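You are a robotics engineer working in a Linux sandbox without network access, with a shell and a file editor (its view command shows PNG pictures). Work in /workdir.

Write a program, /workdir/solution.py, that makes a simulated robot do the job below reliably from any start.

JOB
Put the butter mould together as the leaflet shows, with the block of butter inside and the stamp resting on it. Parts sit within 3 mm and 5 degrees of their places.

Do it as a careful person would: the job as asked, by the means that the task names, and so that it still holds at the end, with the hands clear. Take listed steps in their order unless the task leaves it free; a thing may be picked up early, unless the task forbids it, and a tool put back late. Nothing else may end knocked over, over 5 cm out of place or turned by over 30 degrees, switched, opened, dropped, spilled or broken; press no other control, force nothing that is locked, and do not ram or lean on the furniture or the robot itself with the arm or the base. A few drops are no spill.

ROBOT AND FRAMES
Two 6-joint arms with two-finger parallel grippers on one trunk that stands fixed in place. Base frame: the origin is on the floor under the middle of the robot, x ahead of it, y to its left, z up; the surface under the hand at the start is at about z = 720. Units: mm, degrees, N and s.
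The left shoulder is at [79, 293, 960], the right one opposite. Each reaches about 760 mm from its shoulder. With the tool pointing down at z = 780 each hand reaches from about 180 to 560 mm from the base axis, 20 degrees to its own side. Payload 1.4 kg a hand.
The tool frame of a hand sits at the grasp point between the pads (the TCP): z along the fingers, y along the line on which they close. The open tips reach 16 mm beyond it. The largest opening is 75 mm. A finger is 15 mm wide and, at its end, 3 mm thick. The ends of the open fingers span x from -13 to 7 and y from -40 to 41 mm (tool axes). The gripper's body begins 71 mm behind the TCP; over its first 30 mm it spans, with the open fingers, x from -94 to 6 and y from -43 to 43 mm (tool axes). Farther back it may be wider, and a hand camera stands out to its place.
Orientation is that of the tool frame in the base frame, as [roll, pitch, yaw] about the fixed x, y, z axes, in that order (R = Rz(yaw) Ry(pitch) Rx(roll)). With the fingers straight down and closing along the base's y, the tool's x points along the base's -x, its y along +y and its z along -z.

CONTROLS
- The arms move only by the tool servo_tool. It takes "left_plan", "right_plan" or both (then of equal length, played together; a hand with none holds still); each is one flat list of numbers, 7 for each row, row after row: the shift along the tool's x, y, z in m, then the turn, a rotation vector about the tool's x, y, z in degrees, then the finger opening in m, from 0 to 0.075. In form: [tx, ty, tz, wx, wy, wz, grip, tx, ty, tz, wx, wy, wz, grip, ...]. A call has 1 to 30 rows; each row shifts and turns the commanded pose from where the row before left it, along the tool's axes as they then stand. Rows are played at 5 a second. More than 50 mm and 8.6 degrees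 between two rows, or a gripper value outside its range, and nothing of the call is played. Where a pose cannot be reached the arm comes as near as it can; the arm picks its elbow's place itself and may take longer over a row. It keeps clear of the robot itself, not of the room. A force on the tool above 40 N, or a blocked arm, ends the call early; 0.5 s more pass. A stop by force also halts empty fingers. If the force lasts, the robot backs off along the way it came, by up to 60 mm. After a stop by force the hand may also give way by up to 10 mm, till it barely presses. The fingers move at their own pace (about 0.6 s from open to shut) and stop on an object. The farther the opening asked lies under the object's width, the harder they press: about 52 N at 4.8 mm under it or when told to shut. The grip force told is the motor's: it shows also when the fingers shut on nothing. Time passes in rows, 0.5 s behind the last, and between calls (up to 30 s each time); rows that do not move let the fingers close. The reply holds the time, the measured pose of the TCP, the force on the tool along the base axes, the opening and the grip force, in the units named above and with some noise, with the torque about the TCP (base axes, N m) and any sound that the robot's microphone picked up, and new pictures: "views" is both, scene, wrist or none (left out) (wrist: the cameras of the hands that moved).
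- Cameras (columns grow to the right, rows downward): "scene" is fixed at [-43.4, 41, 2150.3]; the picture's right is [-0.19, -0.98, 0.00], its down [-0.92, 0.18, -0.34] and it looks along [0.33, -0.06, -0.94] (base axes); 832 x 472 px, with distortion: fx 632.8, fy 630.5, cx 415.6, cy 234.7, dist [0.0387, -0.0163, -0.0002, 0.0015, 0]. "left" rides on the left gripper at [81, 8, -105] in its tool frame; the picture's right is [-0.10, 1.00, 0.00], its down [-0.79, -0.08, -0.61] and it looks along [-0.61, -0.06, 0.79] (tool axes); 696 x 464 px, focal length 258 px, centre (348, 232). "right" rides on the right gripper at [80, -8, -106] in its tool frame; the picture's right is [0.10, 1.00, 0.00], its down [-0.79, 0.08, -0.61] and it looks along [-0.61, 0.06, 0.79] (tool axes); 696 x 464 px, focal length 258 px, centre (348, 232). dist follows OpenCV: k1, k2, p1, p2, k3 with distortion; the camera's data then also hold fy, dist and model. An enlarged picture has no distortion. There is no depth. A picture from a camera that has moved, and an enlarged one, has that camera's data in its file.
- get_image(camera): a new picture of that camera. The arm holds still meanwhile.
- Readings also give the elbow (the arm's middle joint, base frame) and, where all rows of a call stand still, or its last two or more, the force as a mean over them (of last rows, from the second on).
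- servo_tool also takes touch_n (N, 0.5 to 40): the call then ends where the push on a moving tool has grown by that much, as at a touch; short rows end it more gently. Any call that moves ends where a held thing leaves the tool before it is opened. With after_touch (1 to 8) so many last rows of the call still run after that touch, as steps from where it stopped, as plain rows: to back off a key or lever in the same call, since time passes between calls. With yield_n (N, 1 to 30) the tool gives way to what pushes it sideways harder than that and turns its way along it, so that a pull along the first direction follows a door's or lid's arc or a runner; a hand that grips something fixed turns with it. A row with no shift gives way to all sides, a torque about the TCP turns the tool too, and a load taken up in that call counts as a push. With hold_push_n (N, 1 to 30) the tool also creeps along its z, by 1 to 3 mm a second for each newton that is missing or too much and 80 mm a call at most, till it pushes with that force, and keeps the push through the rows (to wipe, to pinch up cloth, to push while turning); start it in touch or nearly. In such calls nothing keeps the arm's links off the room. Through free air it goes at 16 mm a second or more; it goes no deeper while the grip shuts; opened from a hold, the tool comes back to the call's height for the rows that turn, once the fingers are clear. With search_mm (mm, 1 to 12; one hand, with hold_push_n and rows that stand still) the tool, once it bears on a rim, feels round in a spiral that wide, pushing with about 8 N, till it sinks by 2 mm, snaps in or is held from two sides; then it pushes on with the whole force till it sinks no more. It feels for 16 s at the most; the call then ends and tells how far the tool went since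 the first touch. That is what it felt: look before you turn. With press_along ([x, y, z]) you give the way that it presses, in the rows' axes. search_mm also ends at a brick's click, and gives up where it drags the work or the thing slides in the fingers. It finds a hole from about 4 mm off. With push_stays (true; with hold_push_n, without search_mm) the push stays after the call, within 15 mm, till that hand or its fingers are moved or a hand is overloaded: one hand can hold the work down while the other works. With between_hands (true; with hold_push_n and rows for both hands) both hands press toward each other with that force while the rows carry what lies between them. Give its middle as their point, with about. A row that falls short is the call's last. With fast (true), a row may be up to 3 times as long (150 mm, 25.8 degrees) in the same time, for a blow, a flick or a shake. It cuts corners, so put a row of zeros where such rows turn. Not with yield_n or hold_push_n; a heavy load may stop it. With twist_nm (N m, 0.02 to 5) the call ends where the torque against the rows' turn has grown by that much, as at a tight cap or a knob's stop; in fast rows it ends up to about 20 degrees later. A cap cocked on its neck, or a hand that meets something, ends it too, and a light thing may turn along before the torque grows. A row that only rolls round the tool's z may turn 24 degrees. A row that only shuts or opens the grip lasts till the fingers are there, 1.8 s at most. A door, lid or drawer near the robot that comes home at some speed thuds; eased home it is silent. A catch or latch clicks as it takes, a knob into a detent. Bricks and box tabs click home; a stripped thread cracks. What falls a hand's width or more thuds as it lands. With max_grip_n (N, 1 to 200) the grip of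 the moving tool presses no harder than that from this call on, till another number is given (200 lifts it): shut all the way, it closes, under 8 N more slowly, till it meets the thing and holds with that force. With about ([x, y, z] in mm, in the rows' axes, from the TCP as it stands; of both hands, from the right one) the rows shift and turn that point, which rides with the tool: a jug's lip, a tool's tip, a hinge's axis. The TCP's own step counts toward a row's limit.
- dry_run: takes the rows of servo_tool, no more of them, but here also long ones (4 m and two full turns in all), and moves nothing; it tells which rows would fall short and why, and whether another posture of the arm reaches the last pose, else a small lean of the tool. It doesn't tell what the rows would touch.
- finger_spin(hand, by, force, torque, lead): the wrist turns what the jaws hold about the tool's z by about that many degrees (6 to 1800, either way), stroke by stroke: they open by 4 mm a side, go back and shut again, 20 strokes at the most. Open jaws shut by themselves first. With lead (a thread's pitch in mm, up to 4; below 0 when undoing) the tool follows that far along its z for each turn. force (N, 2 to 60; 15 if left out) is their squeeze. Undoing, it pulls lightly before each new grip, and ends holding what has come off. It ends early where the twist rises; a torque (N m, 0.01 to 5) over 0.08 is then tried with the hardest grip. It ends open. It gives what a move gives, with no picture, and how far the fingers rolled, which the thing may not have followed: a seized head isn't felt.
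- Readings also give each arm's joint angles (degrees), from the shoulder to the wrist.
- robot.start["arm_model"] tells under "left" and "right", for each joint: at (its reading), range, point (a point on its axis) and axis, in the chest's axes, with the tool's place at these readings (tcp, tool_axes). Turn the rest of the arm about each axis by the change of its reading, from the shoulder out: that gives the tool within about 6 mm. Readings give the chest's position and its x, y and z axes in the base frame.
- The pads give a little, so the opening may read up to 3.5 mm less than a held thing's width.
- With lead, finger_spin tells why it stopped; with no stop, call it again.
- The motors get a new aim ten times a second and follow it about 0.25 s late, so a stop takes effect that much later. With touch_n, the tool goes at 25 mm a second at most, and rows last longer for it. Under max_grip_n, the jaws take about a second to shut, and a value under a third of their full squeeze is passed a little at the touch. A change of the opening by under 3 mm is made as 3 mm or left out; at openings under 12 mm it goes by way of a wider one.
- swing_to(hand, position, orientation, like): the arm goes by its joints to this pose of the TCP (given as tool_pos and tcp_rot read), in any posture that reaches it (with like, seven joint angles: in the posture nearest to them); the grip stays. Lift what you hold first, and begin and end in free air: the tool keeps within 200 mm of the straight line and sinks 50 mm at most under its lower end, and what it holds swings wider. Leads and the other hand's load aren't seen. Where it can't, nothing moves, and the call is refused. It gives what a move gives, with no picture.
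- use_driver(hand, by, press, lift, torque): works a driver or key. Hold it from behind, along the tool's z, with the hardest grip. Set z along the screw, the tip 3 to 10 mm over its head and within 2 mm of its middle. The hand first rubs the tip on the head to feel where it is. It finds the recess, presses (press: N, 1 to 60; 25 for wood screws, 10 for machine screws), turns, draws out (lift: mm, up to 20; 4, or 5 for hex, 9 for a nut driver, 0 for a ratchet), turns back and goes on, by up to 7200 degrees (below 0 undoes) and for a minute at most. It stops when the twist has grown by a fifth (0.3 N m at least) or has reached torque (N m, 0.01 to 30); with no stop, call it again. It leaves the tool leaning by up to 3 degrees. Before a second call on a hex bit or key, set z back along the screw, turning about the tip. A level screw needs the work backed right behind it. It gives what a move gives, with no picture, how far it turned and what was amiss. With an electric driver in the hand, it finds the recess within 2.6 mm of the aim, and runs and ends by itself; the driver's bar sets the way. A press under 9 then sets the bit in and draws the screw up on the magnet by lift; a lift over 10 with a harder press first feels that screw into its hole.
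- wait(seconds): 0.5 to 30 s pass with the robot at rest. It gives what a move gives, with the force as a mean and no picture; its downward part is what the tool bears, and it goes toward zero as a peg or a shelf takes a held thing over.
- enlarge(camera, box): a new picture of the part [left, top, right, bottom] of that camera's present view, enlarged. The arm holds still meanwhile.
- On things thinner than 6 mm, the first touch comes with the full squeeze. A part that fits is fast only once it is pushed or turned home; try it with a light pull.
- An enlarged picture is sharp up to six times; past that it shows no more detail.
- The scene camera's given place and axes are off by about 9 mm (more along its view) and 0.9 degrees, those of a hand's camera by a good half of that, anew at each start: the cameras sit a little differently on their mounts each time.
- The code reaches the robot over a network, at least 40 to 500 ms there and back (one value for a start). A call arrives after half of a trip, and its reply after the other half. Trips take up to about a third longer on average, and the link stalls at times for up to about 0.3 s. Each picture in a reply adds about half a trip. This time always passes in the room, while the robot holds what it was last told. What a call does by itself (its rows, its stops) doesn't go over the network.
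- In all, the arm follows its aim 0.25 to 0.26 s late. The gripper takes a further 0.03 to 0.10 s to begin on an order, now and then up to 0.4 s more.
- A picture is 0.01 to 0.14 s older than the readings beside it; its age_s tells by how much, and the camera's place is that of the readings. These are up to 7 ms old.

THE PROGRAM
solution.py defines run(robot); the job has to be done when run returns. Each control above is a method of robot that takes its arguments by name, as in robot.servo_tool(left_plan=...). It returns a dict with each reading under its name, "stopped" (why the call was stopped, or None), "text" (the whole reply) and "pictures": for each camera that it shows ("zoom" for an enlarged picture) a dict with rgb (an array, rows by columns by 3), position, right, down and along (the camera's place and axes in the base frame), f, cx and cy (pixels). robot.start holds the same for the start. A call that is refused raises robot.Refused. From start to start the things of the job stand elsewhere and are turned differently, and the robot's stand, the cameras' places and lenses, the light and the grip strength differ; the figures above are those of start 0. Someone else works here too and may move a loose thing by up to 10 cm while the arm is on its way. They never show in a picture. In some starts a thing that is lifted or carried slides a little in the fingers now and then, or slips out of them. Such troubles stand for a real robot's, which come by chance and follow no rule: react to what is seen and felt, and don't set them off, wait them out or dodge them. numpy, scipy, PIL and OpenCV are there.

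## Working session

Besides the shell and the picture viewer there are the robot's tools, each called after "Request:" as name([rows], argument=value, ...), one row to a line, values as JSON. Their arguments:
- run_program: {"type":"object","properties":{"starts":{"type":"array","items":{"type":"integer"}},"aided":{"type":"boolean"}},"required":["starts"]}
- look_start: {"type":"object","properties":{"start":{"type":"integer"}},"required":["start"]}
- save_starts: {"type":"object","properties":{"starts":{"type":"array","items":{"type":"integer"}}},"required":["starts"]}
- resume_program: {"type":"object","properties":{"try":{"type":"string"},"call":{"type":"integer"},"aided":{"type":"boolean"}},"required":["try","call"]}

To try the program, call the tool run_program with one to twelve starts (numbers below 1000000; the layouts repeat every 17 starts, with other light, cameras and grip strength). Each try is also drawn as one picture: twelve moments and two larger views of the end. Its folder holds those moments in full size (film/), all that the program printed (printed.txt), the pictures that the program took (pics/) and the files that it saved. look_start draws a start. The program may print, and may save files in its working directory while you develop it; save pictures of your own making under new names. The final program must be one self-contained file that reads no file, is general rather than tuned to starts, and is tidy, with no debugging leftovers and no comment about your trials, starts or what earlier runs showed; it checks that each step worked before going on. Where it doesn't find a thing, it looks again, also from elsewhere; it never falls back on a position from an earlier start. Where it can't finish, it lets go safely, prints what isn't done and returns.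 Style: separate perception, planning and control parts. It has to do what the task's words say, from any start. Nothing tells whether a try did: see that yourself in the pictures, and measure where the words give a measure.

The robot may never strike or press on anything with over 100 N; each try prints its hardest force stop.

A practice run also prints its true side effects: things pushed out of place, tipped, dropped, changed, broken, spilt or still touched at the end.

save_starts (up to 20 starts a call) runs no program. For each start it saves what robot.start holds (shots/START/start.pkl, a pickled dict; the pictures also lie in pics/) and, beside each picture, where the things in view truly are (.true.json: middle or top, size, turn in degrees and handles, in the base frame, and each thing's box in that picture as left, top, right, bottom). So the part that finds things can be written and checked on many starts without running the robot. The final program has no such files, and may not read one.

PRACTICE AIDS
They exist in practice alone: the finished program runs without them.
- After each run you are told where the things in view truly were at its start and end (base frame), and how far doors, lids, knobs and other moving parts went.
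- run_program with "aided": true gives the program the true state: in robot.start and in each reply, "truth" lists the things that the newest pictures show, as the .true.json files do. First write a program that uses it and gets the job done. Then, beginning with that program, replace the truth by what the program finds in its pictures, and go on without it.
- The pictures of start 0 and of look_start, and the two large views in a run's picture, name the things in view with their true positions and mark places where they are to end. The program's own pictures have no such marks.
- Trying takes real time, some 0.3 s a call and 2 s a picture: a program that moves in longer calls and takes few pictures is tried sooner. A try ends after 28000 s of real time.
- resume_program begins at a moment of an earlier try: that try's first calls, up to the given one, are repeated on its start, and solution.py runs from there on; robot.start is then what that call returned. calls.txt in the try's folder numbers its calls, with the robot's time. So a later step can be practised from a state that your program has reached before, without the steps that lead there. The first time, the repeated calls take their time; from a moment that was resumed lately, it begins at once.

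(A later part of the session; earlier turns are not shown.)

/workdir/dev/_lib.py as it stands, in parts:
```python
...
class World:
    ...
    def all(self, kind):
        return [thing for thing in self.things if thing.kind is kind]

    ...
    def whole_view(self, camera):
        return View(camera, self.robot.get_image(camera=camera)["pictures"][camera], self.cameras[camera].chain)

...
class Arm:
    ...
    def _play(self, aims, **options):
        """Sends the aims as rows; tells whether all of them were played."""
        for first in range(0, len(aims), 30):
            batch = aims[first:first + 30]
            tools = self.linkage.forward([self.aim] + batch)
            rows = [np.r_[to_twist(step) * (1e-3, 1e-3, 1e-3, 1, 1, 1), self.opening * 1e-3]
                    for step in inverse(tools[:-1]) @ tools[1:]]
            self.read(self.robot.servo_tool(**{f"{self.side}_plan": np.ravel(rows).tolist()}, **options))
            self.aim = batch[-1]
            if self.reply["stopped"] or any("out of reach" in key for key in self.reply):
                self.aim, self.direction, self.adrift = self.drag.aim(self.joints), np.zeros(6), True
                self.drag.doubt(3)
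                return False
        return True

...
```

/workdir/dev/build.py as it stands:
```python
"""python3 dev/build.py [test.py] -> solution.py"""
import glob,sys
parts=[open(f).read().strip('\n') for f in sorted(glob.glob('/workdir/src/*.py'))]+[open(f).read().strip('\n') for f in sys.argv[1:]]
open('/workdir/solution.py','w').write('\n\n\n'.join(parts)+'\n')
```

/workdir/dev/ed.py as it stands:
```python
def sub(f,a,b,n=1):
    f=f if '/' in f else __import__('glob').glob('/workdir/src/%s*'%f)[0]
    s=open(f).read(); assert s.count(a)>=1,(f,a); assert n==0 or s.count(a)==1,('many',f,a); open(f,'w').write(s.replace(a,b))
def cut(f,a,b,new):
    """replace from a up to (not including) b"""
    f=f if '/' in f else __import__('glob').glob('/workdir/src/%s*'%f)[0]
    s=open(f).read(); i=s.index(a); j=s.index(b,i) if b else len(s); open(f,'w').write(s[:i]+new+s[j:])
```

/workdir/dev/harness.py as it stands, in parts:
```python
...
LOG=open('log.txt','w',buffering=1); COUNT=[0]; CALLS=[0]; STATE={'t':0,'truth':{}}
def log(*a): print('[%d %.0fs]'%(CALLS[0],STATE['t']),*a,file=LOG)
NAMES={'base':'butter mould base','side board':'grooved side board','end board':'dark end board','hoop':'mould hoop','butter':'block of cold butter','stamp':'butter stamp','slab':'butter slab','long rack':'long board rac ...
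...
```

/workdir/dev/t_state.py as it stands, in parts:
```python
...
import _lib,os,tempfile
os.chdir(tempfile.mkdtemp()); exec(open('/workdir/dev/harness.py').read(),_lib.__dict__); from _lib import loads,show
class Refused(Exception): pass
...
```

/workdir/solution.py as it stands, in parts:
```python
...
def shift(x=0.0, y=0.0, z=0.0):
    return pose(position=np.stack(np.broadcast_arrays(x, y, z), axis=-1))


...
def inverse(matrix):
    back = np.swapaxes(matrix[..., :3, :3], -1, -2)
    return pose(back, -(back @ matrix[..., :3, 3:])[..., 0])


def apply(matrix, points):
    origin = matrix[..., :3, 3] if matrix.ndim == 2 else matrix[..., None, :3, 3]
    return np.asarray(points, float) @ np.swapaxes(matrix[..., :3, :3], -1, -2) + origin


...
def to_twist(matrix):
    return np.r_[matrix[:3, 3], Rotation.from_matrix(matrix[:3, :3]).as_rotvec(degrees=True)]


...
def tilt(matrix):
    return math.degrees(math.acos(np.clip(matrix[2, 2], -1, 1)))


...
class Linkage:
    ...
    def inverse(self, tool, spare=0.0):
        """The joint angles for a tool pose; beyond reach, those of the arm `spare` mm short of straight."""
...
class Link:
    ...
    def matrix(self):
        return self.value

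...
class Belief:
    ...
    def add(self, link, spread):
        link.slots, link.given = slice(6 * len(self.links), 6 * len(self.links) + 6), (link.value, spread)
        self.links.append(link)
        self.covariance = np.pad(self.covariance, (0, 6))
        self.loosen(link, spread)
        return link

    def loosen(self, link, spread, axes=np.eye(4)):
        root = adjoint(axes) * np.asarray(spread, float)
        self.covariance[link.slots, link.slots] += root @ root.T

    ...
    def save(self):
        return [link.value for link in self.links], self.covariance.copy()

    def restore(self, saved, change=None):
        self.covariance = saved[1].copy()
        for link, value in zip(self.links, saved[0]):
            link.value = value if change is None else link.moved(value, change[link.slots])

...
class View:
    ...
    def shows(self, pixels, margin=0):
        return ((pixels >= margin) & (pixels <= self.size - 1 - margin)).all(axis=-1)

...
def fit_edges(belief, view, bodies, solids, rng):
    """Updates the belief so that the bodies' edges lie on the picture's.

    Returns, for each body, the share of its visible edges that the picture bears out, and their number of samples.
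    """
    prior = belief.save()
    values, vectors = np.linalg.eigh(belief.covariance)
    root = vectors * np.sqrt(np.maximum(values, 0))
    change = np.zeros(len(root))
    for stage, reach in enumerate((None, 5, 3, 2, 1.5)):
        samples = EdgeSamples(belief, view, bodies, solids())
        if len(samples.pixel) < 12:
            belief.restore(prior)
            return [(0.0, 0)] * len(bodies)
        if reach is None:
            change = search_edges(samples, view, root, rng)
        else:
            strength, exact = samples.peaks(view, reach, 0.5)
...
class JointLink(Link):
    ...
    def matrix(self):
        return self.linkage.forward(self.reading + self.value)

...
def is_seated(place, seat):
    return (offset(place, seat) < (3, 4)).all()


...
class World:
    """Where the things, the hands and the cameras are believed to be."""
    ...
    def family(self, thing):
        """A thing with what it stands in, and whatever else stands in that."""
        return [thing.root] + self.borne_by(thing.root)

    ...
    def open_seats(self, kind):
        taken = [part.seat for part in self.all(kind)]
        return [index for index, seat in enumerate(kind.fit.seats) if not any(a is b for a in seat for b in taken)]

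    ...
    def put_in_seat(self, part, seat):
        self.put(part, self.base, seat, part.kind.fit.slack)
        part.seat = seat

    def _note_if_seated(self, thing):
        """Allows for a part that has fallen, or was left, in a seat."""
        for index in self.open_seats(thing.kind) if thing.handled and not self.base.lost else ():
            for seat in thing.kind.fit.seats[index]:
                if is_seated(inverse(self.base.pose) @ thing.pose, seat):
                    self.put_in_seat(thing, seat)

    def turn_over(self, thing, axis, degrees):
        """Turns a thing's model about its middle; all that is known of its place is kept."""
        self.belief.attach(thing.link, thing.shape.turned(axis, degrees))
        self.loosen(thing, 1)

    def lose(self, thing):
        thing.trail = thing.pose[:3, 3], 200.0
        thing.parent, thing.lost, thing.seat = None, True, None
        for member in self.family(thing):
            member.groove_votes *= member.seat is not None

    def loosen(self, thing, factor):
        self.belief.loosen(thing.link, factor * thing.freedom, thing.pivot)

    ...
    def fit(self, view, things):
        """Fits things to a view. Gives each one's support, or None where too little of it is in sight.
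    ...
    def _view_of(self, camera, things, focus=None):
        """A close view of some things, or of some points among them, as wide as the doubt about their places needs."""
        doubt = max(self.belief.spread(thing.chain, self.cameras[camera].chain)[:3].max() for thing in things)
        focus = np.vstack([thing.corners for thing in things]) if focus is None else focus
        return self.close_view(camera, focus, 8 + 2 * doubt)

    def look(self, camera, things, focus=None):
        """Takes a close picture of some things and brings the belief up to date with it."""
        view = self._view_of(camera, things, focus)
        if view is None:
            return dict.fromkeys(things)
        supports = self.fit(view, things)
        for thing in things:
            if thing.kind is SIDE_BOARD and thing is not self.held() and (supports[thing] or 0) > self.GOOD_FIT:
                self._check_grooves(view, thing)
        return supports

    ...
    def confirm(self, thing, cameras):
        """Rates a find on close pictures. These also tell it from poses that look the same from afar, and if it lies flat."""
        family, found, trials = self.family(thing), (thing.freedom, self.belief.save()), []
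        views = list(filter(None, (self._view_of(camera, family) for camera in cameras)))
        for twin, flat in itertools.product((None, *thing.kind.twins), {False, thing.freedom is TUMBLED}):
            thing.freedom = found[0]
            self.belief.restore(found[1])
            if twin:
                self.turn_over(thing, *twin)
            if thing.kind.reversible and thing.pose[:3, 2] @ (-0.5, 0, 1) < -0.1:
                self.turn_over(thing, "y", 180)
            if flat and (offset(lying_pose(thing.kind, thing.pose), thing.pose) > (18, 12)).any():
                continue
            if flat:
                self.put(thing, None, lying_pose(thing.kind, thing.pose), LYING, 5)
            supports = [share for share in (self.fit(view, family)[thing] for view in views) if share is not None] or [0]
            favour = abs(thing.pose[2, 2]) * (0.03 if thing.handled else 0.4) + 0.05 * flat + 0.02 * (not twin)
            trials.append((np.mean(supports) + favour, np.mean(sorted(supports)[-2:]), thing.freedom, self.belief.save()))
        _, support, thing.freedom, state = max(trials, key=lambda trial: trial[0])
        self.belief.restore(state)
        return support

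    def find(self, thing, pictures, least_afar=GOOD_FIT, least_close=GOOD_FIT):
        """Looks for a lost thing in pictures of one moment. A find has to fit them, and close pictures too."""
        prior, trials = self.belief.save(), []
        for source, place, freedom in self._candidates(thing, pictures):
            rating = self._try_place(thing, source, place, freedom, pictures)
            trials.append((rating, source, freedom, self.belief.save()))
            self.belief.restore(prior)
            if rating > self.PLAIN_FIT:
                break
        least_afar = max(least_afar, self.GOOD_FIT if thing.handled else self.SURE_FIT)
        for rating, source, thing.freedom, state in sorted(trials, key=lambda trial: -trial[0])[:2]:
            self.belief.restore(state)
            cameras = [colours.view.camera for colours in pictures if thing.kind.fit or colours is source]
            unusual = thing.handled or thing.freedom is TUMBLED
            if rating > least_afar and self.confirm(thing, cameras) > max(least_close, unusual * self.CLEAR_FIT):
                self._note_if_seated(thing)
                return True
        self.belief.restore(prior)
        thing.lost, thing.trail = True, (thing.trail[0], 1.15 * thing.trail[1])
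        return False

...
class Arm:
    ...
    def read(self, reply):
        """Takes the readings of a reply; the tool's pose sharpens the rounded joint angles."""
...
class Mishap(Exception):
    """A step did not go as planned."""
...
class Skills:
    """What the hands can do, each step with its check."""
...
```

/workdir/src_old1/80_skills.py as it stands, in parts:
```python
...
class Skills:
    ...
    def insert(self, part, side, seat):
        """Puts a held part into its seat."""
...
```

View /workdir/runs/075_start2003/film.png

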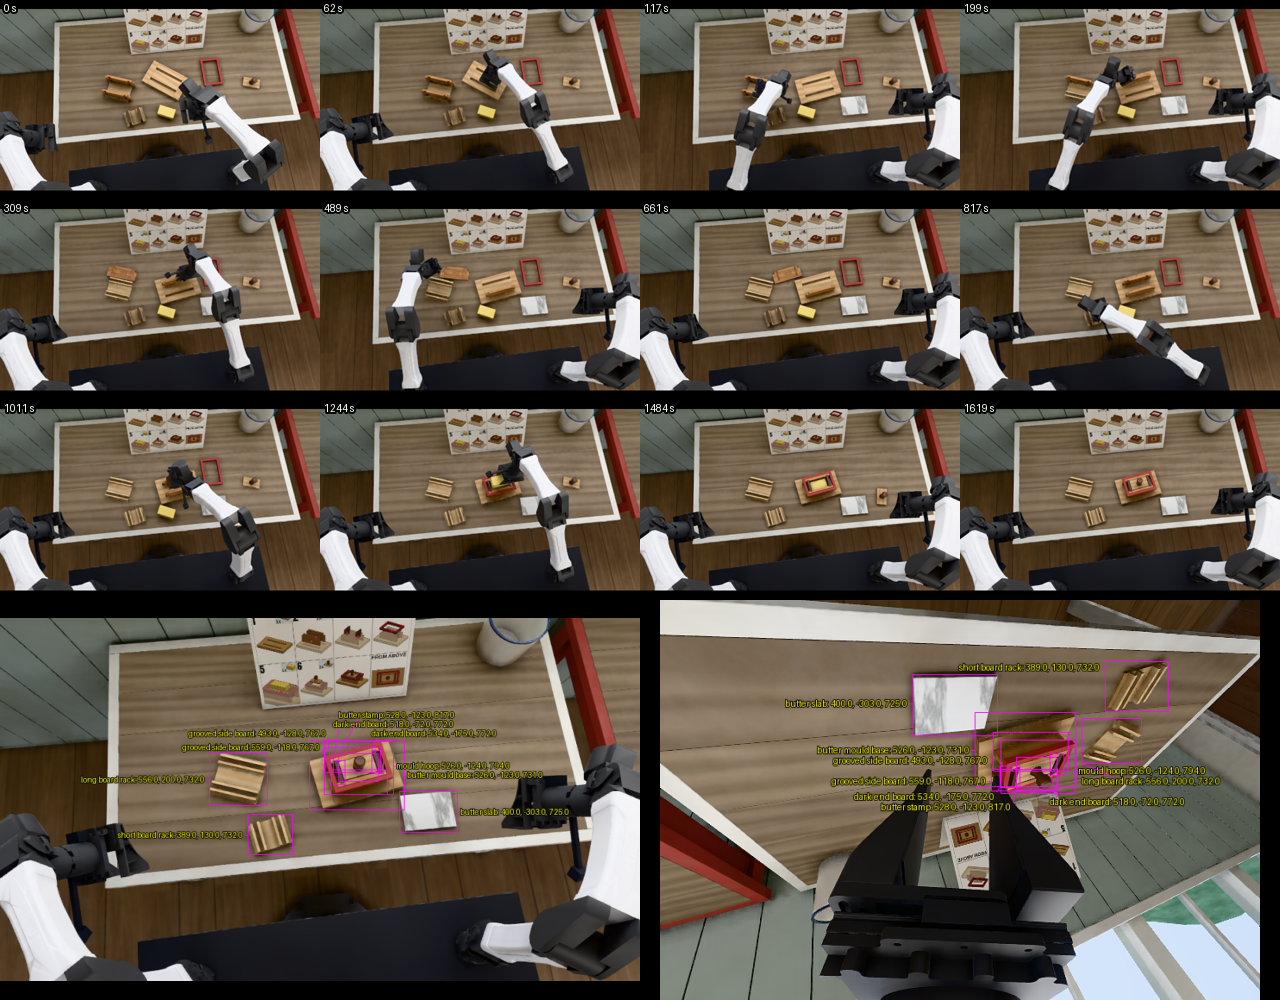

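```bash
cd /workdir && cat > dev/score.py <<'E'
"""lines: start  base(x y yaw)  S S E E H Bu St (x y z yaw each)"""
import sys,numpy as np
for l in sys.stdin:
    v=list(map(float,l.split()))
    if not v: continue
    b,a=np.array(v[1:3]),np.radians(v[3]); P=np.array(v[4:]).reshape(7,4); R=np.array([[np.cos(a),np.sin(a)],[-np.sin(a),np.cos(a)]])
    q=(P[:,:2]-b)@R.T; want=np.array([(0,33.5)]*2+[(52,0)]*2+[(0,0)]*3); dz=P[:,2]-(767,767,772,772,794,765,817)
    d=np.hypot(np.linalg.norm(np.abs(q)-want,axis=1),dz); t=np.abs((P[:,3]-v[3]+90)%180-90)
    facing=all(abs((P[i,3]-v[3]-(0 if q[i,1]>0 else 180)+180)%360-180)<10 for i in (0,1))
    print(int(v[0]),np.round(d,1),'turn',t.max(),'grooves in',facing,'OK' if d.max()<3 and t.max()<5 and facing else 'CHECK')
E
python3 dev/score.py <<'E'
2000 457 -81 -106  424 -72 767 74  489 -90 767 -106  442 -131 772 -106  470 -30 772 -106  456 -81 794 -106  457 -81 765 74  455 -79 817 -106
2001 444 -121 95  411 -125 767 95  478 -119 767 -85  450 -174 772 -85  441 -70 772 -85  445 -123 794 95  444 -121 765 -85  445 -123 817 94
2002 489 -89 -6  485 -123 767 174  491 -56 767 -6  540 -95 772 174  436 -85 772 174  488 -89 794 -6  489 -89 765 -6  489 -88 817 -6
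2003 526 -123 99  559 -118 767 -81  493 -128 767 99  534 -175 772 -81  518 -72 772 -81  526 -124 794 -81  524 -122 765 -81  528 -123 817 -81
2004 497 -54 150  513 -25 767 -30  480 -83 767 150  451 -28 772 -30  542 -81 772 -30  497 -54 794 -30  497 -54 765 -30  497 -54 817 -30
2005 489 -61 -30  472 -90 767 150  505 -32 767 -30  533 -88 772 -30  443 -35 772 -30  489 -61 794 -30  488 -60 765 -30  489 -61 817 149
2006 423 -7 -7  418 -40 767 173  427 26 767 -7  474 -13 772 173  370 0 772 173  422 -7 794 -7  422 -6 765 -7  424 -7 817 173
2007 340 32 -86  373 33 767 -86  307 29 767 94  343 -21 772 -87  337 84 772 -86  340 31 794 -86  339 32 765 -87  340 31 817 -87
2008 626 -29 -109  658 -40 767 -109  595 -17 767 71  609 -78 772 -109  644 21 772 -109  626 -29 794 71  627 -28 765 70  626 -29 817 -109
2009 488 51 172  482 17 767 172  492 84 767 -8  539 42 772 172  436 58 772 172  487 51 794 172  488 50 765 173  488 50 817 172
2010 480 19 172  475 -15 767 172  485 52 767 -8  532 11 772 -8  428 26 772 172  480 19 794 -8  481 19 765 -10  480 18 817 -8
2011 431 124 -169  436 91 767 -169  424 157 767 11  482 133 772 -170  379 114 772 -170  431 125 794 -169  430 123 765 10  432 124 817 -169
E
grep -l "butter is not in its seat\|NO WAY" runs/0[3-6]*/log.txt | while read f; do echo $f $(grep -c "butter is not in its seat" $f) $(grep -c "NO WAY" $f); done
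```

```text
2000 [0.8 0.3 0.7 1.7 1.  0.  2.8] turn 0.0 grooves in True OK
2001 [1.1 1.1 1.9 1.7 2.2 0.  2.2] turn 1.0 grooves in True OK
2002 [0.8 1.5 0.9 1.9 1.  0.  1. ] turn 0.0 grooves in True OK
2003 [0.3 0.3 0.7 0.4 1.  2.2 2. ] turn 0.0 grooves in True OK
2004 [0.8 0.3 1.  1.  0.  0.  0. ] turn 0.0 grooves in True OK
2005 [0.3 0.8 1.4 1.  0.  1.4 0. ] turn 1.0 grooves in True OK
2006 [1.  0.3 0.7 1.5 1.  1.4 1. ] turn 0.0 grooves in True OK
2007 [1.4 0.8 1.3 0.6 1.  1.  1. ] turn 1.0 grooves in True OK
2008 [0.3 1.3 0.2 1.4 0.  1.4 0. ] turn 1.0 grooves in True OK
2009 [1.6 0.7 1.8 0.6 1.  1.  1. ] turn 1.0 grooves in True OK
2010 [0.9 0.4 0.9 0.6 0.  1.  1. ] turn 2.0 grooves in True OK
2011 [1.4 0.6 0.9 1.  1.  1.4 1. ] turn 1.0 grooves in True OK
runs/037_start50/log.txt 0 3
runs/038_start41/log.txt 0 3
runs/038_start48/log.txt 0 3
runs/038_start52/log.txt 0 3
runs/041_start48/log.txt 0 6
runs/058_start1045/log.txt 0 6
```

```bash
cd /workdir && cat dev/drops.py; cat dev/span.sh; sed -n 1,400p src/62_plan.py | grep -n "def \|^class" ; awk '{print $1,$2,$4}' runs/075_start2010/calls.txt | sed -n 385,480p | tr '\n' ';' | sed 's/servo_tool/sv/g; s/enlarge/en/g; s/get_image/im/g'
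```

```text
# Practice only: opens the fingers during some carries, to exercise the recovery.
DROP={'rng':None,'done':set(),'arm':False}
def before_travel(s,side,goal):
    part=s.world.held()
    if DROP['rng'] is None: DROP['rng']=np.random.default_rng(int(abs(s.world.robot.start['pictures']['scene']['position'][0])*10)+globals().get('DROPSEED',0))
    if part is not None and part.kind.fit and part.parent.name==side and id(part) not in DROP['done']:
        DROP['done'].add(id(part))
        if DROP['rng'].random()<DROPS.get(part.name,0): DROP['arm']=True
wrap(Skills,'travel',before=before_travel)
_play=Arm._play
def play(s,aims,**k):
    if not DROP['arm'] or len(aims)<8: return _play(s,aims,**k)
    DROP['arm']=False; n=3+int((len(aims)-3)*DROP['rng'].random()**1.4); log('TEST DROP at row',n,'of',len(aims))
    if not _play(s,aims[:n]): return False
    s.opening=min(s.width+9,75); _play(s,(aims[n:n+2]+aims[-1:])[:2]); s.opening=0; _play(s,[s.aim]*8)
    return True
Arm._play=play
#!/bin/bash
# span.sh rundir from to
awk -v a=$2 -v b=$3 '{n=substr($1,2)+0} n>=a && n<=b' $1/log.txt | cut -c1-${4:-135}
11:def cost_of(carry):
15:def cheapest(carries):
19:def easiest(takes):
24:def dearer(carry, extra):
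28:def penalty(margin, least, ample):
33:def reach_cost(linkage, tools, rise):
38:def is_steep(tools):
42:def slide_path(start, end):
46:def hover(tool, share=1.0):
51:def sight_cost(tools):
57:def set_downs(kind):
62:def pushed_places(part, frame, travel):
70:def release_opening(width):
75:def seat_costs(kind, index):
85:def entry_steps(fit, seat, signs):
96:def lowering_steps(fit, seat, height, last, stuck):
105:class Planner:
115:    def __init__(self, world):
118:    def _obstacles(self, without):
123:    def discourage(self, carry):
128:    def _room_cost(tools, openings, solids):
135:    def _takes(self, thing, mover=None, place=None, without=()):
155:    def lift(self, part):
163:    def _present_hold(thing):
167:    def _deliver(self, thing, takes, place, rise, cramped, obstacles, room):
183:    def _to_mould(self, part, takes, seats, base_place):
190:    def _straight_in(self, parts):
202:    def entries(self, part, seat):
214:    def release_height(self, part, seat):
222:    def _meeting_cost(self, carry):
233:    def _hand_overs(self, part, side, holds, count=40000):
250:    def _hand_over(self, part, takes):
258:    def _on_table(self, thing, places, share=0.8):
264:    def _free_places(self, thing, places):
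276:    def _places_round(self, place, spread, count=1500):
280:    def _resting_places(self, rests):
284:    def _to_table(self, thing, takes, place):
290:    def _slide(self, thing, outlook, home=None):
299:    def _outlooks(self, part, places):
301:        def options(place):
313:    def _regrasp(self, part, takes, rests):
323:    def _pokes(self, part, hand, count=10000):
339:    def _shoves(self, part, hand, count=1200):
357:    def _shove(self, part):
363:    def _awkwardness(self, part, place):
370:    def _base_slide(self):
376:        def outlook(place):
384:    def _after_sliding(self, part, takes_now, place):
390:    def _towards_mould(self, parts):
385 719.1 sv;386 719.2 en;387 719.8 en;388 726.1 sv;389 728.0 sv;390 730.4 sv;391 732.4 sv;392 734.8 sv;393 736.8 sv;394 739.0 sv;395 739.0 en;396 739.6 en;397 746.0 sv;398 746.0 en;399 746.5 en;400 749.2 sv;401 749.3 en;402 749.6 en;403 756.5 sv;404 759.7 sv;405 761.9 sv;406 763.6 sv;407 763.7 en;408 764.2 en;409 766.2 sv;410 768.0 sv;411 769.8 sv;412 771.4 sv;413 773.1 sv;414 773.2 en;415 773.5 en;416 775.1 sv;417 775.2 en;418 775.5 en;419 777.4 sv;420 777.5 en;421 777.8 en;422 779.4 sv;423 779.5 en;424 779.8 en;425 781.5 sv;426 781.5 en;427 781.9 en;428 784.7 sv;429 786.3 sv;430 788.0 sv;431 789.6 sv;432 791.6 sv;433 793.2 sv;434 795.0 sv;435 796.5 sv;436 799.1 sv;437 802.3 sv;438 803.5 sv;439 809.3 sv;440 810.1 swing_to;441 810.2 im;442 810.5 im;443 810.8 im;444 816.7 en;445 816.8 en;446 816.9 en;447 822.3 im;448 822.6 im;449 822.9 im;450 828.0 en;451 828.1 en;452 828.2 en;453 832.2 im;454 832.5 im;455 832.8 im;456 837.8 en;457 837.9 en;458 838.0 en;459 842.5 im;460 842.8 im;461 843.0 im;462 847.9 en;463 848.0 en;464 848.1 en;465 850.4 sv;466 853.8 sv;467 853.9 en;468 855.7 sv;469 855.8 en;470 858.0 sv;471 859.6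 sv;472 861.4 sv;473 863.8 sv;474 863.8 en;475 865.3 sv;476 866.4 sv;477 868.6 sv;478 868.7 en;479 874.3 sv;480 874.4 en;
```

```bash
cd /workdir && ls runs/075_start2010/pics | wc -l && ls runs/075_start2010/pics | tail -n 130 | grep png | tr '\n' ' '; cat dev/mont.py; sed -n 386,435p src/62_plan.py
```

```text
406
432_zoom.png 441_zoom.png 442_zoom.png 444_zoom.png 445_zoom.png 447_zoom.png 448_zoom.png 453_zoom.png 454_zoom.png 460_zoom.png 461_zoom.png 464_zoom.png 465_zoom.png 467_zoom.png 468_zoom.png 470_zoom.png 471_zoom.png 473_zoom.png 474_zoom.png 488_scene.png 489_left.png 490_right.png 491_zoom.png 492_zoom.png 493_zoom.png 494_scene.png 495_left.png 496_right.png 497_zoom.png 498_zoom.png 499_zoom.png 500_scene.png 501_left.png 502_right.png 503_zoom.png 504_zoom.png 505_zoom.png 506_scene.png 507_left.png 508_right.png 509_zoom.png 510_zoom.png 511_zoom.png 514_zoom.png 516_zoom.png 521_zoom.png 525_zoom.png 527_zoom.png 528_zoom.png 535_zoom.png 536_zoom.png 538_zoom.png 539_zoom.png 541_zoom.png 542_zoom.png 550_zoom.png 551_zoom.png 553_zoom.png 554_zoom.png 557_zoom.png 558_zoom.png 560_zoom.png 561_zoom.png 562_zoom.png 563_zoom.png import cv2, numpy as np, sys
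def mont(files,out,cols=2,scale=1.0):
    ims=[cv2.imread(f) if isinstance(f,str) else f for f in files]
    ims=[cv2.resize(i,None,fx=scale,fy=scale,interpolation=cv2.INTER_AREA if scale<1 else cv2.INTER_CUBIC) for i in ims]
    h=max(i.shape[0] for i in ims); w=max(i.shape[1] for i in ims)
    rows=(len(ims)+cols-1)//cols
    M=np.zeros((rows*h,cols*w,3),np.uint8)
    for k,i in enumerate(ims):
        M[(k//cols)*h:(k//cols)*h+i.shape[0],(k%cols)*w:(k%cols)*w+i.shape[1]]=i
    cv2.imwrite(out,M)
if __name__=="__main__":
    import os; os.path.exists(sys.argv[1]) and os.remove(sys.argv[1])
    mont(sys.argv[4:],sys.argv[1],int(sys.argv[2]),float(sys.argv[3]))
        takes = self._takes(part, part.root, place)
        direct = self._to_mould(part, takes, self.world.open_seats(part.kind), self.world.base.pose)
        return min(direct.cost, 2 * (self.DETOUR + easiest(takes))) if easiest(takes) < easiest(takes_now) - 4 else direct.cost

    def _towards_mould(self, parts):
        """A carry into the mould; where that is hard, a slide of the part's rack, a change of hold or a shove."""
        direct, detours = self._straight_in(parts), []
        if direct.cost < self.DETOUR + 2:
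            return direct
        for part in parts:
            takes = self._takes(part)
            detours += [self._regrasp(part, takes, set_downs(part.kind)), self._hand_over(part, takes)]
            if part.root.kind in RACKS:
                detours.append(self._slide(part.root, functools.partial(self._after_sliding, part, takes)))
        detour = cheapest(detours)
        if not np.isfinite(min(direct.cost, detour.cost)):
            detour = cheapest(map(self._shove, parts))
        if direct.cost <= detour.cost + self.DETOUR / 2:
            return direct
        for thing in self.world.known_near(detour.thing) if detour.held is None else [detour.thing]:
            if thing.kind in RACKS:
                self.homes.setdefault(thing, thing.pose)
        return detour

    def _homeward(self):
        """A slide that puts a rack back where it stood, if one is off its place."""
        for rack, home in self.homes.items():
            if (offset(rack.pose, home) > (30, 18)).any():
                return self._slide(rack, lambda place: offset(place, home) @ (1 / 3, 1 / 2), home)
        return None

    def next_carry(self):
        """The next carry towards the finished job; None when nothing is left to do."""
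        parts = self.world.loose_parts()
        if not parts:
            return self._homeward()
        slide = None if self.world.borne_by(self.world.base) else self._base_slide()
        return slide or self._towards_mould([part for part in parts if part.kind is parts[0].kind])

    def onward(self, part, may_seat):
        """Where to take a part that is still in a hand: to a seat if it may and can go there, else to the table."""
        may_seat = may_seat and part.kind is self.world.loose_parts()[0].kind
        seats = [seat for index in self.world.open_seats(part.kind) for seat in part.kind.fit.seats[index]]
        ways = [Carry(cost, part, part.parent.name, seat=seat) for seat in seats for cost, _ in self.entries(part, seat)]
        if ways and may_seat:
            return cheapest(ways)
        hold = self._present_hold(part)
        askew = self._regrasp(part, hold, [grounded(part.shape, DOWN @ part.link.value)])
        return cheapest([self._regrasp(part, hold, set_downs(part.kind)), dearer(askew, 4 * self.HOPELESS),
                         self._hand_over(part, hold) if may_seat else NO_WAY])
```

```bash
cd /workdir && P=runs/075_start2010/pics; Q=runs/075_start2003/pics; ls $Q | tail -n 150 | grep png | tr '\n' ' ' | sed 's/.png//g'; python3 dev/mont.py /tmp/m.png 3 0.55 $P/473_zoom.png $P/474_zoom.png $P/489_left.png $P/491_zoom.png $P/492_zoom.png $P/493_zoom.png
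```

```text
649_zoom 652_zoom 653_zoom 655_zoom 656_zoom 658_zoom 659_zoom 669_zoom 670_zoom 681_zoom 682_zoom 692_zoom 693_zoom 703_zoom 704_zoom 706_zoom 707_zoom 708_zoom 709_zoom 710_zoom 713_scene 714_left 715_right 716_zoom 717_zoom 718_zoom 720_zoom 725_zoom 728_scene 729_left 730_right 731_zoom 732_zoom 733_zoom 734_zoom 735_zoom 736_zoom 737_scene 738_left 739_right 740_zoom 741_zoom 742_zoom 743_zoom 744_zoom 745_zoom 746_scene 747_left 748_right 749_zoom 750_zoom 751_zoom 752_zoom 753_zoom 754_zoom 757_zoom 759_zoom 764_zoom 768_zoom 770_zoom 771_zoom 775_zoom 776_zoom 782_zoom 783_zoom 785_zoom 786_zoom 791_zoom 792_zoom 795_zoom 796_zoom 798_zoom 799_zoom 800_zoom 801_zoom 
```

View /tmp/m.png

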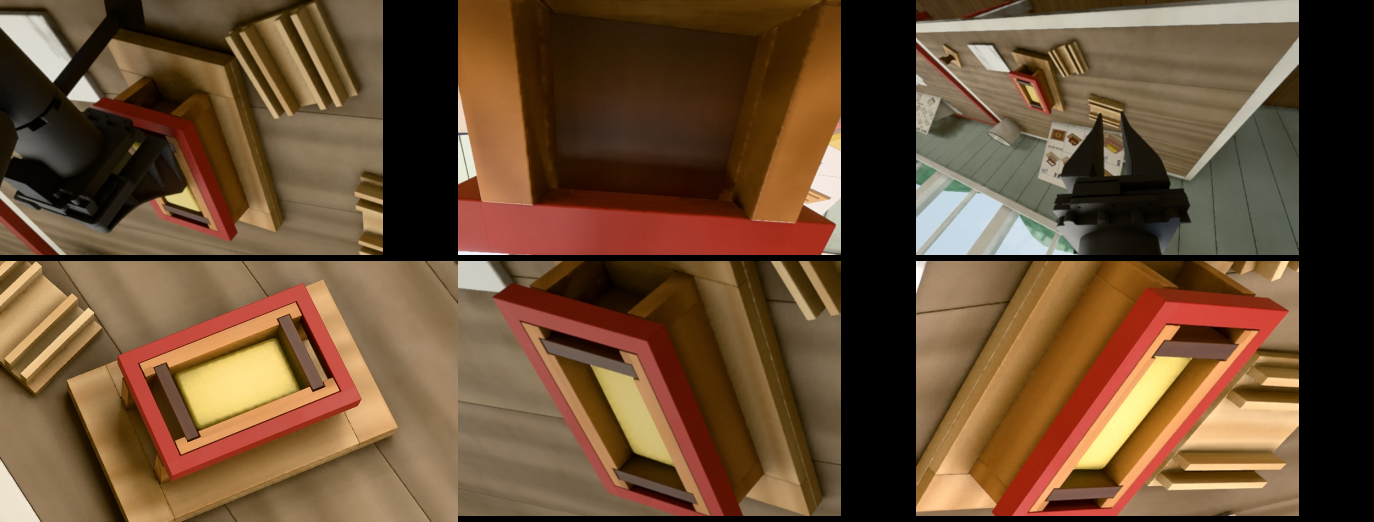

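```bash
cd /workdir && grep -n "def turned" -A8 src/20_shape.py; grep -n "middle" src/*.py | head -20; grep -n "def offset" -A6 src/10_geometry.py; grep -n "def distinct" -A14 src/*.py; grep -n "is_seated\|_note_if_seated" src/*.py dev/*.py | grep -v fallback; grep -n "tilt(" dev/*.py | grep -v fallback | cut -c1-60; sed -n 1,75p src/30_fit.py | grep -n "def save" -A14
```

```text
26:    def turned(self, axis, degrees):
27-        """A turn about its middle."""
28-        return shift(*self.middle) @ turn(axis, degrees) @ shift(*-self.middle)
29-
30-    def surface(self, count, rng):
31-        """Points spread evenly over its outside, and the normals there."""
32-        sizes = self.solid[:, 1] - self.solid[:, 0]
33-        areas = (sizes.prod(axis=1, keepdims=True) / sizes).ravel()
34-        owner, axis = np.divmod(rng.choice(len(areas), 4 * count, p=areas / areas.sum()), 3)
src/20_shape.py:13:        self.middle = (self.corners.min(axis=0) + self.corners.max(axis=0)) / 2
src/20_shape.py:27:        """A turn about its middle."""
src/20_shape.py:28:        return shift(*self.middle) @ turn(axis, degrees) @ shift(*-self.middle)
src/26_parts.py:62:    """A sort of thing. Its frame lies in the middle of its underside, with x along its length."""
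src/30_fit.py:210:    middle, rows = strength.shape[1] // 2, np.arange(count)
src/30_fit.py:220:            cells = np.clip(np.rint(guesses @ motion.T).astype(int) + middle, 0, 2 * middle)
src/30_fit.py:224:        cells = np.clip(np.rint(guesses @ motion.T).astype(int) + middle, 0, 2 * middle)
src/35_detect.py:156:    points = points - kind.shape.middle
src/35_detect.py:176:    return [(silhouettes[best].colours, place @ shift(*-kind.shape.middle))
src/40_world.py:185:        """Turns a thing's model about its middle; all that is known of its place is kept."""
src/60_routes.py:71:            middle = (first[-1] + last) / 2 + rng.normal(size=6) * (10, 15, 20, 20, 20, 10)
src/60_routes.py:72:            detours.append(first + [np.clip(middle, hand.linkage.LOW + 3, hand.linkage.HIGH - 3), last])
src/62_plan.py:64:    x, y, _ = apply(inverse(frame) @ part.pose, part.shape.middle)
src/62_plan.py:111:    HANDY = shift(400)          # the middle of where the hands work best
src/62_plan.py:259:        """Which of some places keep a share of a thing, about its middle, on the known part of the table."""
src/62_plan.py:261:        core = share * thing.shape.corners + (1 - share) * thing.shape.middle
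src/62_plan.py:366:        return (20 - max(room, -4)) / 5 + np.linalg.norm(apply(place, part.shape.middle)[:2] - self.HANDY[:2, 3]) / 25
src/80_skills.py:327:        """Brings a part that has room to spare over the middle of its seat; tells whether it may be let go there."""
62:def offset(place, home):
63-    """How far (mm) and by how many degrees one place lies off another."""
64-    twist = to_twist(inverse(home) @ place)
65-    return np.array([np.linalg.norm(twist[:3]), np.linalg.norm(twist[3:])])
66-
67-
68-def bearing(vectors):
src/35_detect.py:196:def distinct(candidates, shape):
src/35_detect.py-197-    """Leaves out the pairs of a picture and a pose that are much like an earlier one."""
src/35_detect.py-198-    kept = []
src/35_detect.py-199-    for source, place in candidates:
src/35_detect.py-200-        gaps = (np.linalg.norm(apply(place, shape.corners)[:, None] - apply(earlier, shape.corners), axis=2)
src/35_detect.py-201-                for picture, earlier in kept if picture is source)
src/35_detect.py-202-        if all(gap.min(axis=1).max() > 15 for gap in gaps):
src/35_detect.py-203-            kept.append((source, place))
src/35_detect.py-204-    return kept
src/40_world.py:76:def is_seated(place, seat):
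src/40_world.py:177:    def _note_if_seated(self, thing):
src/40_world.py:181:                if is_seated(inverse(self.base.pose) @ thing.pose, seat):
src/40_world.py:408:                self._note_if_seated(thing)
src/80_skills.py:347:        if seen and is_seated(part.link.value, seat):
dev/_lib.py:1141:def is_seated(place, seat):
dev/_lib.py:1242:    def _note_if_seated(self, thing):
dev/_lib.py:1246:                if is_seated(inverse(self.base.pose) @ thing.pose, seat):
dev/_lib.py:1473:                self._note_if_seated(thing)
dev/_lib.py:2506:        if seen and is_seated(part.link.value, seat):
dev/_lib.py:96:def tilt(matrix):
dev/fall.py:52:            print(f[-28:],part.name,'%.0fs'%(
dev/harness.py:79:wrap(World,'find',after=lambda s,r,th,*a:l
dev/t_fall.py:23:    if mode=='all' or not np.isfinite(best)
dev/t_first.py:9:    print('calls',CALLS[0],'lost',[t.name f
dev/t_leaf.py:6:    print(w.find(th,v),to_twist(th.pose),til
dev/t_plan.py:34:        if c.held is None: o[-1]+=' SHOVE a
59:    def save(self):
60-        return [link.value for link in self.links], self.covariance.copy()
61-
62-    def restore(self, saved, change=None):
63-        self.covariance = saved[1].copy()
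64-        for link, value in zip(self.links, saved[0]):
65-            link.value = value if change is None else link.moved(value, change[link.slots])
66-
67-    def jacobian(self, chain):
68-        """How the end of a chain twists (robot's frame) with every parameter."""
69-        result, frame = np.zeros((6, len(self.covariance))), np.eye(4)
70-        for link in chain:
71-            frame = frame @ link.matrix()
72-            result[:, link.slots] += adjoint(frame) @ link.basis()
73-        return result
```

```bash
cd /workdir && cp -r src /workdir/dev/src_075 && python3 - <<'E'
import sys; sys.path.insert(0,'dev')
from ed import *
cut('40','    def _note_if_seated(self, thing):','    def turn_over(','''    def _seat_near(self, part):
        """The open seat along which a part lies; None if there is none."""
        ends = part.shape.middle + ((-40, 0, 0), (40, 0, 0))
        found = apply(inverse(self.base.pose) @ part.pose, ends)
        seats = (seat for index in self.open_seats(part.kind) for seat in part.kind.fit.seats[index])
        return next((seat for seat in seats if np.abs(apply(seat, ends) - found).max() < 10), None)

''')
sub('40','''    def look(self, camera, things, focus=None):''','''    def _views_of(self, cameras, things):
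        return list(filter(None, (self._view_of(camera, things) for camera in cameras)))

    def _supports(self, thing, things, views):
        """Fits some things to one view after another; gives the supports of one of them, where it shows."""
        return [share for share in (self.fit(view, things)[thing] for view in views) if share is not None] or [0]

    def look(self, camera, things, focus=None):''')
sub('40','''        views = list(filter(None, (self._view_of(camera, family) for camera in cameras)))
''','''        views = self._views_of(cameras, family)
''')
sub('40','''            supports = [share for share in (self.fit(view, family)[thing] for view in views) if share is not None] or [0]
''','''            supports = self._supports(thing, family, views)
''')
sub('40','''    def find(self, thing, pictures,''','''    def _try_seat(self, part, cameras):
        """Allows for a part having fallen into a seat, or been left there: it has to fit as well as where it was found."""
        seat, things = self._seat_near(part), self.family(self.base) + [part]
        if seat is None:
            return
        self.loosen(part, 2)
        views = self._views_of(cameras, things)
        support = np.mean(self._supports(part, things, views))
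        place, freedom, found = inverse(self.base.pose) @ part.pose, part.freedom, self.belief.save()
        self.put_in_seat(part, seat)
        if np.mean(self._supports(part, things, views)) < max(support - 0.08, self.SURE_FIT) and not is_seated(place, seat):
            part.parent, part.seat, part.freedom = None, None, freedom
            self.belief.restore(found)

    def find(self, thing, pictures,''')
sub('40','''                self._note_if_seated(thing)
''','''                if thing.handled and not self.base.lost:
                    self._try_seat(thing, cameras)
''')
sub('10','''def tilt(matrix):
    return math.degrees(math.acos(np.clip(matrix[2, 2], -1, 1)))


''','')
sub('30','for stage, reach in enumerate((None, 5, 3, 2, 1.5)):','for reach in (None, 5, 3, 2, 1.5):')
sub('/workdir/dev/harness.py','def log(*a)','def tilt(m): return math.degrees(math.acos(np.clip(m[2,2],-1,1)))\ndef log(*a)')
E
cat > dev/t_seat.py <<'E'
# Practice only: forgets each part once after it was let go in the mould, to exercise finding it there.
FORGOT=set(); _cs=Skills._check_seated
def cs(s,part,side,seat):
    if id(part) in FORGOT or part.name not in FORGET: return _cs(s,part,side,seat)
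    FORGOT.add(id(part)); s.world.lose(part); log('TEST forget',part.name); raise Mishap('test '+part.name)
Skills._check_seated=cs
_ts=World._try_seat; _sup=World._supports
def ts(w,part,cameras):
    seat=w._seat_near(part); rec=[]
    rel=lambda:to_twist(inverse(seat)@inverse(w.base.pose)@part.pose)
    if seat is None: log('TRYSEAT',part.name,'not near',to_twist(inverse(w.base.pose)@part.pose)); return
    r0=rel()
    def sup(s,th,things,views):
        r=_sup(s,th,things,views); rec.append((np.mean(r),rel(),things,views)); return r
    World._supports=sup
    try: _ts(w,part,cameras)
    finally: World._supports=_sup
    ok=part.seat is not None; wrong=[]
    if ok:
        st=w.belief.save()
        for dz in (4,-4):
            w.put_in_seat(part,shift(z=dz)@seat); wrong.append(np.mean(_sup(w,part,*rec[0][2:]))); w.belief.restore(st)
        part.seat=seat
    log('TRYSEAT',part.name,ok,'found',r0,'free %.2f'%rec[0][0],rec[0][1],'seat %.2f'%rec[1][0],rec[1][1][[0,1,5]],'off %s'%np.round(100*np.array(wrong)))
World._try_seat=ts
E
printf 'MAXCALLS=1100\nFORGET=("end board","hoop","butter","stamp","side board")\n' > /tmp/cap.py; python3 dev/build.py dev/harness.py dev/t_seat.py /tmp/cap.py; python3 -c "import ast;ast.parse(open('/workdir/solution.py').read())"
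```

```text
(no output)
```

Request:
run_program(starts=[1,5,16,3,4,15], aided=true)

```text
start 1: the program ran to its end; ended at 922 s after 449 calls; force stops 0; side effects: none; picture: runs/076_start1/film.png
truly, at the start (base frame, mm): butter mould base middle [340.0, 32.0, 731.0], turned -87.0 degrees; grooved side board middle [612.0, 238.0, 763.0], turned -113.0 degrees; dark end board middle [392.0, 238.0, 758.0], turned -106.0 degrees; grooved side board middle [539.0, 269.0, 763.0], turned -113.0 degrees; dark end board middle [409.0, 296.0, 758.0], turned -106.0 degrees; mould hoop middle [683.0, -251.0, 728.0], turned -101.0 degrees; block of cold butter middle [550.0, -99.0, 753.0], turned 169.0 degrees; butter stamp middle [563.0, -417.0, 749.0], turned -105.0 degrees; short board rack middle [400.0, 267.0, 732.0], turned -16.0 degrees; long board rack middle [576.0, 254.0, 732.0], turned -113.0 degrees; butter slab middle [505.0, -96.0, 725.0], turned -104.0 degrees
truly, at the end (base frame, mm): butter mould base middle [339.0, 32.0, 731.0], turned -86.0 degrees; grooved side board middle [373.0, 33.0, 767.0], turned -86.0 degrees; dark end board middle [344.0, -21.0, 772.0], turned -86.0 degrees; grooved side board middle [306.0, 29.0, 767.0], turned 94.0 degrees; dark end board middle [337.0, 83.0, 772.0], turned -86.0 degrees; mould hoop middle [340.0, 31.0, 794.0], turned -86.0 degrees; butter stamp middle [340.0, 31.0, 817.0], turned 94.0 degrees; short board rack middle [400.0, 268.0, 732.0], turned -17.0 degrees; long board rack middle [578.0, 253.0, 732.0], turned -114.0 degrees
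Planning anew: the side board lies otherwise than thought
Planning anew: the side board left the fingers
Planning anew: test side board
Planning anew: test side board
Planning anew: test end board
Planning anew: test end board
Planning anew: test hoop
Planning anew: test butter
Planning anew: test stamp
The mould is put together.

start 5: the program ran to its end; ended at 595 s after 352 calls; force stops 0; side effects: none; picture: runs/076_start5/film.png
truly, at the start (base frame, mm): butter mould base middle [434.0, 125.0, 731.0], turned -170.0 degrees; grooved side board middle [540.0, 369.0, 763.0], turned -62.0 degrees; dark end board middle [358.0, 270.0, 758.0], turned -90.0 degrees; grooved side board middle [470.0, 331.0, 763.0], turned -62.0 degrees; dark end board middle [358.0, 330.0, 758.0], turned -90.0 degrees; mould hoop middle [562.0, -239.0, 728.0], turned 94.0 degrees; block of cold butter middle [492.0, -31.0, 743.0], turned -79.0 degrees; butter stamp middle [400.0, -344.0, 749.0], turned 103.0 degrees; short board rack middle [358.0, 300.0, 732.0], turned 0.0 degrees; butter slab middle [381.0, -191.0, 725.0], turned -85.0 degrees; long board rack middle [505.0, 350.0, 732.0], turned -62.0 degrees
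truly, at the end (base frame, mm): butter mould base middle [434.0, 125.0, 731.0], turned -170.0 degrees; grooved side board middle [439.0, 92.0, 767.0], turned -170.0 degrees; dark end board middle [485.0, 133.0, 772.0], turned -170.0 degrees; grooved side board middle [428.0, 158.0, 767.0], turned 10.0 degrees; dark end board middle [382.0, 115.0, 772.0], turned -170.0 degrees; mould hoop middle [434.0, 125.0, 794.0], turned -170.0 degrees; butter stamp middle [433.0, 125.0, 817.0], turned -170.0 degrees; short board rack middle [358.0, 301.0, 732.0], turned 0.0 degrees; long board rack middle [504.0, 350.0, 732.0], turned -62.0 degrees; butter slab middle [381.0, -191.0, 725.0], turned -85.0 degrees
Planning anew: test side board
Planning anew: test side board
Planning anew: test end board
Planning anew: test end board
Planning anew: test hoop
Planning anew: test butter
Planning anew: test stamp
The mould is put together.

start 16: the program ran to its end; ended at 859 s after 463 calls; force stops 0; side effects: none; picture: runs/076_start16/film.png
truly, at the start (base frame, mm): butter mould base middle [493.0, -63.0, 731.0], turned -30.0 degrees; grooved side board middle [589.0, 154.0, 763.0], turned -111.0 degrees; dark end board middle [410.0, 160.0, 758.0], turned -74.0 degrees; grooved side board middle [514.0, 183.0, 763.0], turned -111.0 degrees; dark end board middle [394.0, 218.0, 758.0], turned -74.0 degrees; mould hoop middle [674.0, -479.0, 728.0], turned -130.0 degrees; block of cold butter middle [475.0, -350.0, 750.0], turned -94.0 degrees; butter stamp middle [346.0, -473.0, 749.0], turned 97.0 degrees; short board rack middle [402.0, 189.0, 732.0], turned 16.0 degrees; butter slab middle [407.0, -323.0, 725.0], turned -83.0 degrees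; long board rack middle [551.0, 168.0, 732.0], turned -111.0 degrees
truly, at the end (base frame, mm): butter mould base middle [491.0, -63.0, 731.0], turned -29.0 degrees; grooved side board middle [474.0, -92.0, 767.0], turned 151.0 degrees; dark end board middle [536.0, -88.0, 772.0], turned -29.0 degrees; grooved side board middle [506.0, -33.0, 767.0], turned -29.0 degrees; dark end board middle [444.0, -38.0, 772.0], turned 151.0 degrees; mould hoop middle [490.0, -62.0, 794.0], turned -29.0 degrees; butter stamp middle [491.0, -62.0, 817.0], turned 151.0 degrees; butter slab middle [407.0, -323.0, 725.0], turned -83.0 degrees; short board rack middle [402.0, 189.0, 732.0], turned 16.0 degrees; long board rack middle [553.0, 168.0, 732.0], turned -111.0 degrees
Planning anew: the side board lies otherwise than thought
Planning anew: test side board
Planning anew: test side board
Planning anew: test end board
Planning anew: test end board
Planning anew: the end board lies otherwise than thought
Planning anew: the end board is not where it was
Planning anew: test hoop
Planning anew: test butter
Planning anew: the stamp is not where it was
Planning anew: test stamp
The mould is put together.

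start 3: the program ran to its end; ended at 767 s after 429 calls; force stops 0; side effects: none; picture: runs/076_start3/film.png
truly, at the start (base frame, mm): butter mould base middle [487.0, 50.0, 731.0], turned 173.0 degrees; grooved side board middle [614.0, 312.0, 763.0], turned -104.0 degrees; dark end board middle [384.0, 261.0, 758.0], turned -100.0 degrees; grooved side board middle [537.0, 331.0, 763.0], turned -104.0 degrees; dark end board middle [395.0, 320.0, 758.0], turned -100.0 degrees; mould hoop middle [621.0, -243.0, 728.0], turned 79.0 degrees; block of cold butter middle [367.0, -486.0, 743.0], turned -145.0 degrees; butter stamp middle [561.0, -468.0, 749.0], turned 97.0 degrees; short board rack middle [390.0, 291.0, 732.0], turned -10.0 degrees; long board rack middle [575.0, 321.0, 732.0], turned -104.0 degrees; butter slab middle [376.0, -220.0, 725.0], turned -88.0 degrees
truly, at the end (base frame, mm): butter mould base middle [487.0, 51.0, 731.0], turned 173.0 degrees; grooved side board middle [482.0, 17.0, 767.0], turned 173.0 degrees; dark end board middle [435.0, 57.0, 772.0], turned 173.0 degrees; grooved side board middle [491.0, 84.0, 767.0], turned -7.0 degrees; dark end board middle [538.0, 44.0, 772.0], turned 173.0 degrees; mould hoop middle [486.0, 51.0, 794.0], turned 173.0 degrees; butter stamp middle [486.0, 50.0, 817.0], turned 173.0 degrees; short board rack middle [390.0, 291.0, 732.0], turned -11.0 degrees; butter slab middle [376.0, -220.0, 725.0], turned -88.0 degrees; long board rack middle [578.0, 321.0, 732.0], turned -103.0 degrees
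Planning anew: the side board lies otherwise than thought
Planning anew: test side board
Planning anew: test side board
Planning anew: test end board
Planning anew: test end board
Planning anew: test hoop
Planning anew: the butter left the fingers
Planning anew: test butter
Planning anew: test stamp
The mould is put together.

start 4: the program ran to its end; ended at 1203 s after 600 calls; force stops 0; side effects: none; picture: runs/076_start4/film.png
truly, at the start (base frame, mm): butter mould base middle [485.0, 19.0, 731.0], turned 172.0 degrees; grooved side board middle [608.0, 262.0, 763.0], turned -100.0 degrees; dark end board middle [397.0, 165.0, 758.0], turned -58.0 degrees; grooved side board middle [530.0, 276.0, 763.0], turned -100.0 degrees; dark end board middle [366.0, 216.0, 758.0], turned -58.0 degrees; mould hoop middle [553.0, -147.0, 728.0], turned -2.0 degrees; block of cold butter middle [488.0, -282.0, 743.0], turned 58.0 degrees; butter stamp middle [404.0, -434.0, 749.0], turned -43.0 degrees; butter slab middle [397.0, -194.0, 725.0], turned -89.0 degrees; short board rack middle [382.0, 190.0, 732.0], turned 32.0 degrees; long board rack middle [569.0, 269.0, 732.0], turned -100.0 degrees
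truly, at the end (base frame, mm): butter mould base middle [484.0, 18.0, 731.0], turned 172.0 degrees; grooved side board middle [479.0, -15.0, 767.0], turned 172.0 degrees; dark end board middle [534.0, 11.0, 772.0], turned -8.0 degrees; grooved side board middle [488.0, 52.0, 767.0], turned -8.0 degrees; dark end board middle [431.0, 25.0, 772.0], turned 172.0 degrees; mould hoop middle [483.0, 18.0, 794.0], turned -8.0 degrees; block of cold butter middle [482.0, 19.0, 765.0], turned -8.0 degrees; butter stamp middle [484.0, 19.0, 817.0], turned -8.0 degrees; butter slab middle [397.0, -194.0, 725.0], turned -89.0 degrees; short board rack middle [380.0, 193.0, 732.0], turned 32.0 degrees; long board rack middle [574.0, 268.0, 732.0], turned -100.0 degrees
Planning anew: the side board lies otherwise than thought
Planning anew: test side board
Planning anew: test side board
Planning anew: test end board
Planning anew: test end board
Planning anew: the end board lies otherwise than thought
Planning anew: test hoop
Planning anew: the butter left the fingers
Planning anew: test butter
Planning anew: test stamp
The mould is put together.

start 15: the program ran to its end; ended at 1001 s after 460 calls; force stops 0; side effects: none; picture: runs/076_start15/film.png
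truly, at the start (base frame, mm): butter mould base middle [498.0, -54.0, 731.0], turned 150.0 degrees; grooved side board middle [554.0, 213.0, 763.0], turned -85.0 degrees; dark end board middle [392.0, 172.0, 758.0], turned -62.0 degrees; grooved side board middle [474.0, 206.0, 763.0], turned -85.0 degrees; dark end board middle [363.0, 225.0, 758.0], turned -62.0 degrees; mould hoop middle [614.0, -381.0, 728.0], turned -151.0 degrees; block of cold butter middle [439.0, -275.0, 750.0], turned 71.0 degrees; butter stamp middle [432.0, -431.0, 749.0], turned -18.0 degrees; short board rack middle [377.0, 198.0, 732.0], turned 28.0 degrees; long board rack middle [514.0, 210.0, 732.0], turned -85.0 degrees; butter slab middle [370.0, -298.0, 725.0], turned -86.0 degrees
truly, at the end (base frame, mm): butter mould base middle [496.0, -52.0, 731.0], turned 150.0 degrees; grooved side board middle [512.0, -23.0, 767.0], turned -30.0 degrees; dark end board middle [540.0, -78.0, 772.0], turned -30.0 degrees; grooved side board middle [478.0, -80.0, 767.0], turned 150.0 degrees; dark end board middle [450.0, -25.0, 772.0], turned -30.0 degrees; mould hoop middle [495.0, -51.0, 794.0], turned -30.0 degrees; block of cold butter middle [494.0, -50.0, 765.0], turned -30.0 degrees; butter stamp middle [496.0, -51.0, 817.0], turned -30.0 degrees; butter slab middle [370.0, -298.0, 725.0], turned -86.0 degrees; short board rack middle [378.0, 199.0, 732.0], turned 29.0 degrees; long board rack middle [514.0, 210.0, 732.0], turned -85.0 degrees
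Planning anew: test side board
Planning anew: test side board
Planning anew: test end board
Planning anew: test end board
Planning anew: test hoop
Planning anew: test butter
Planning anew: test stamp
The mould is put together.
```

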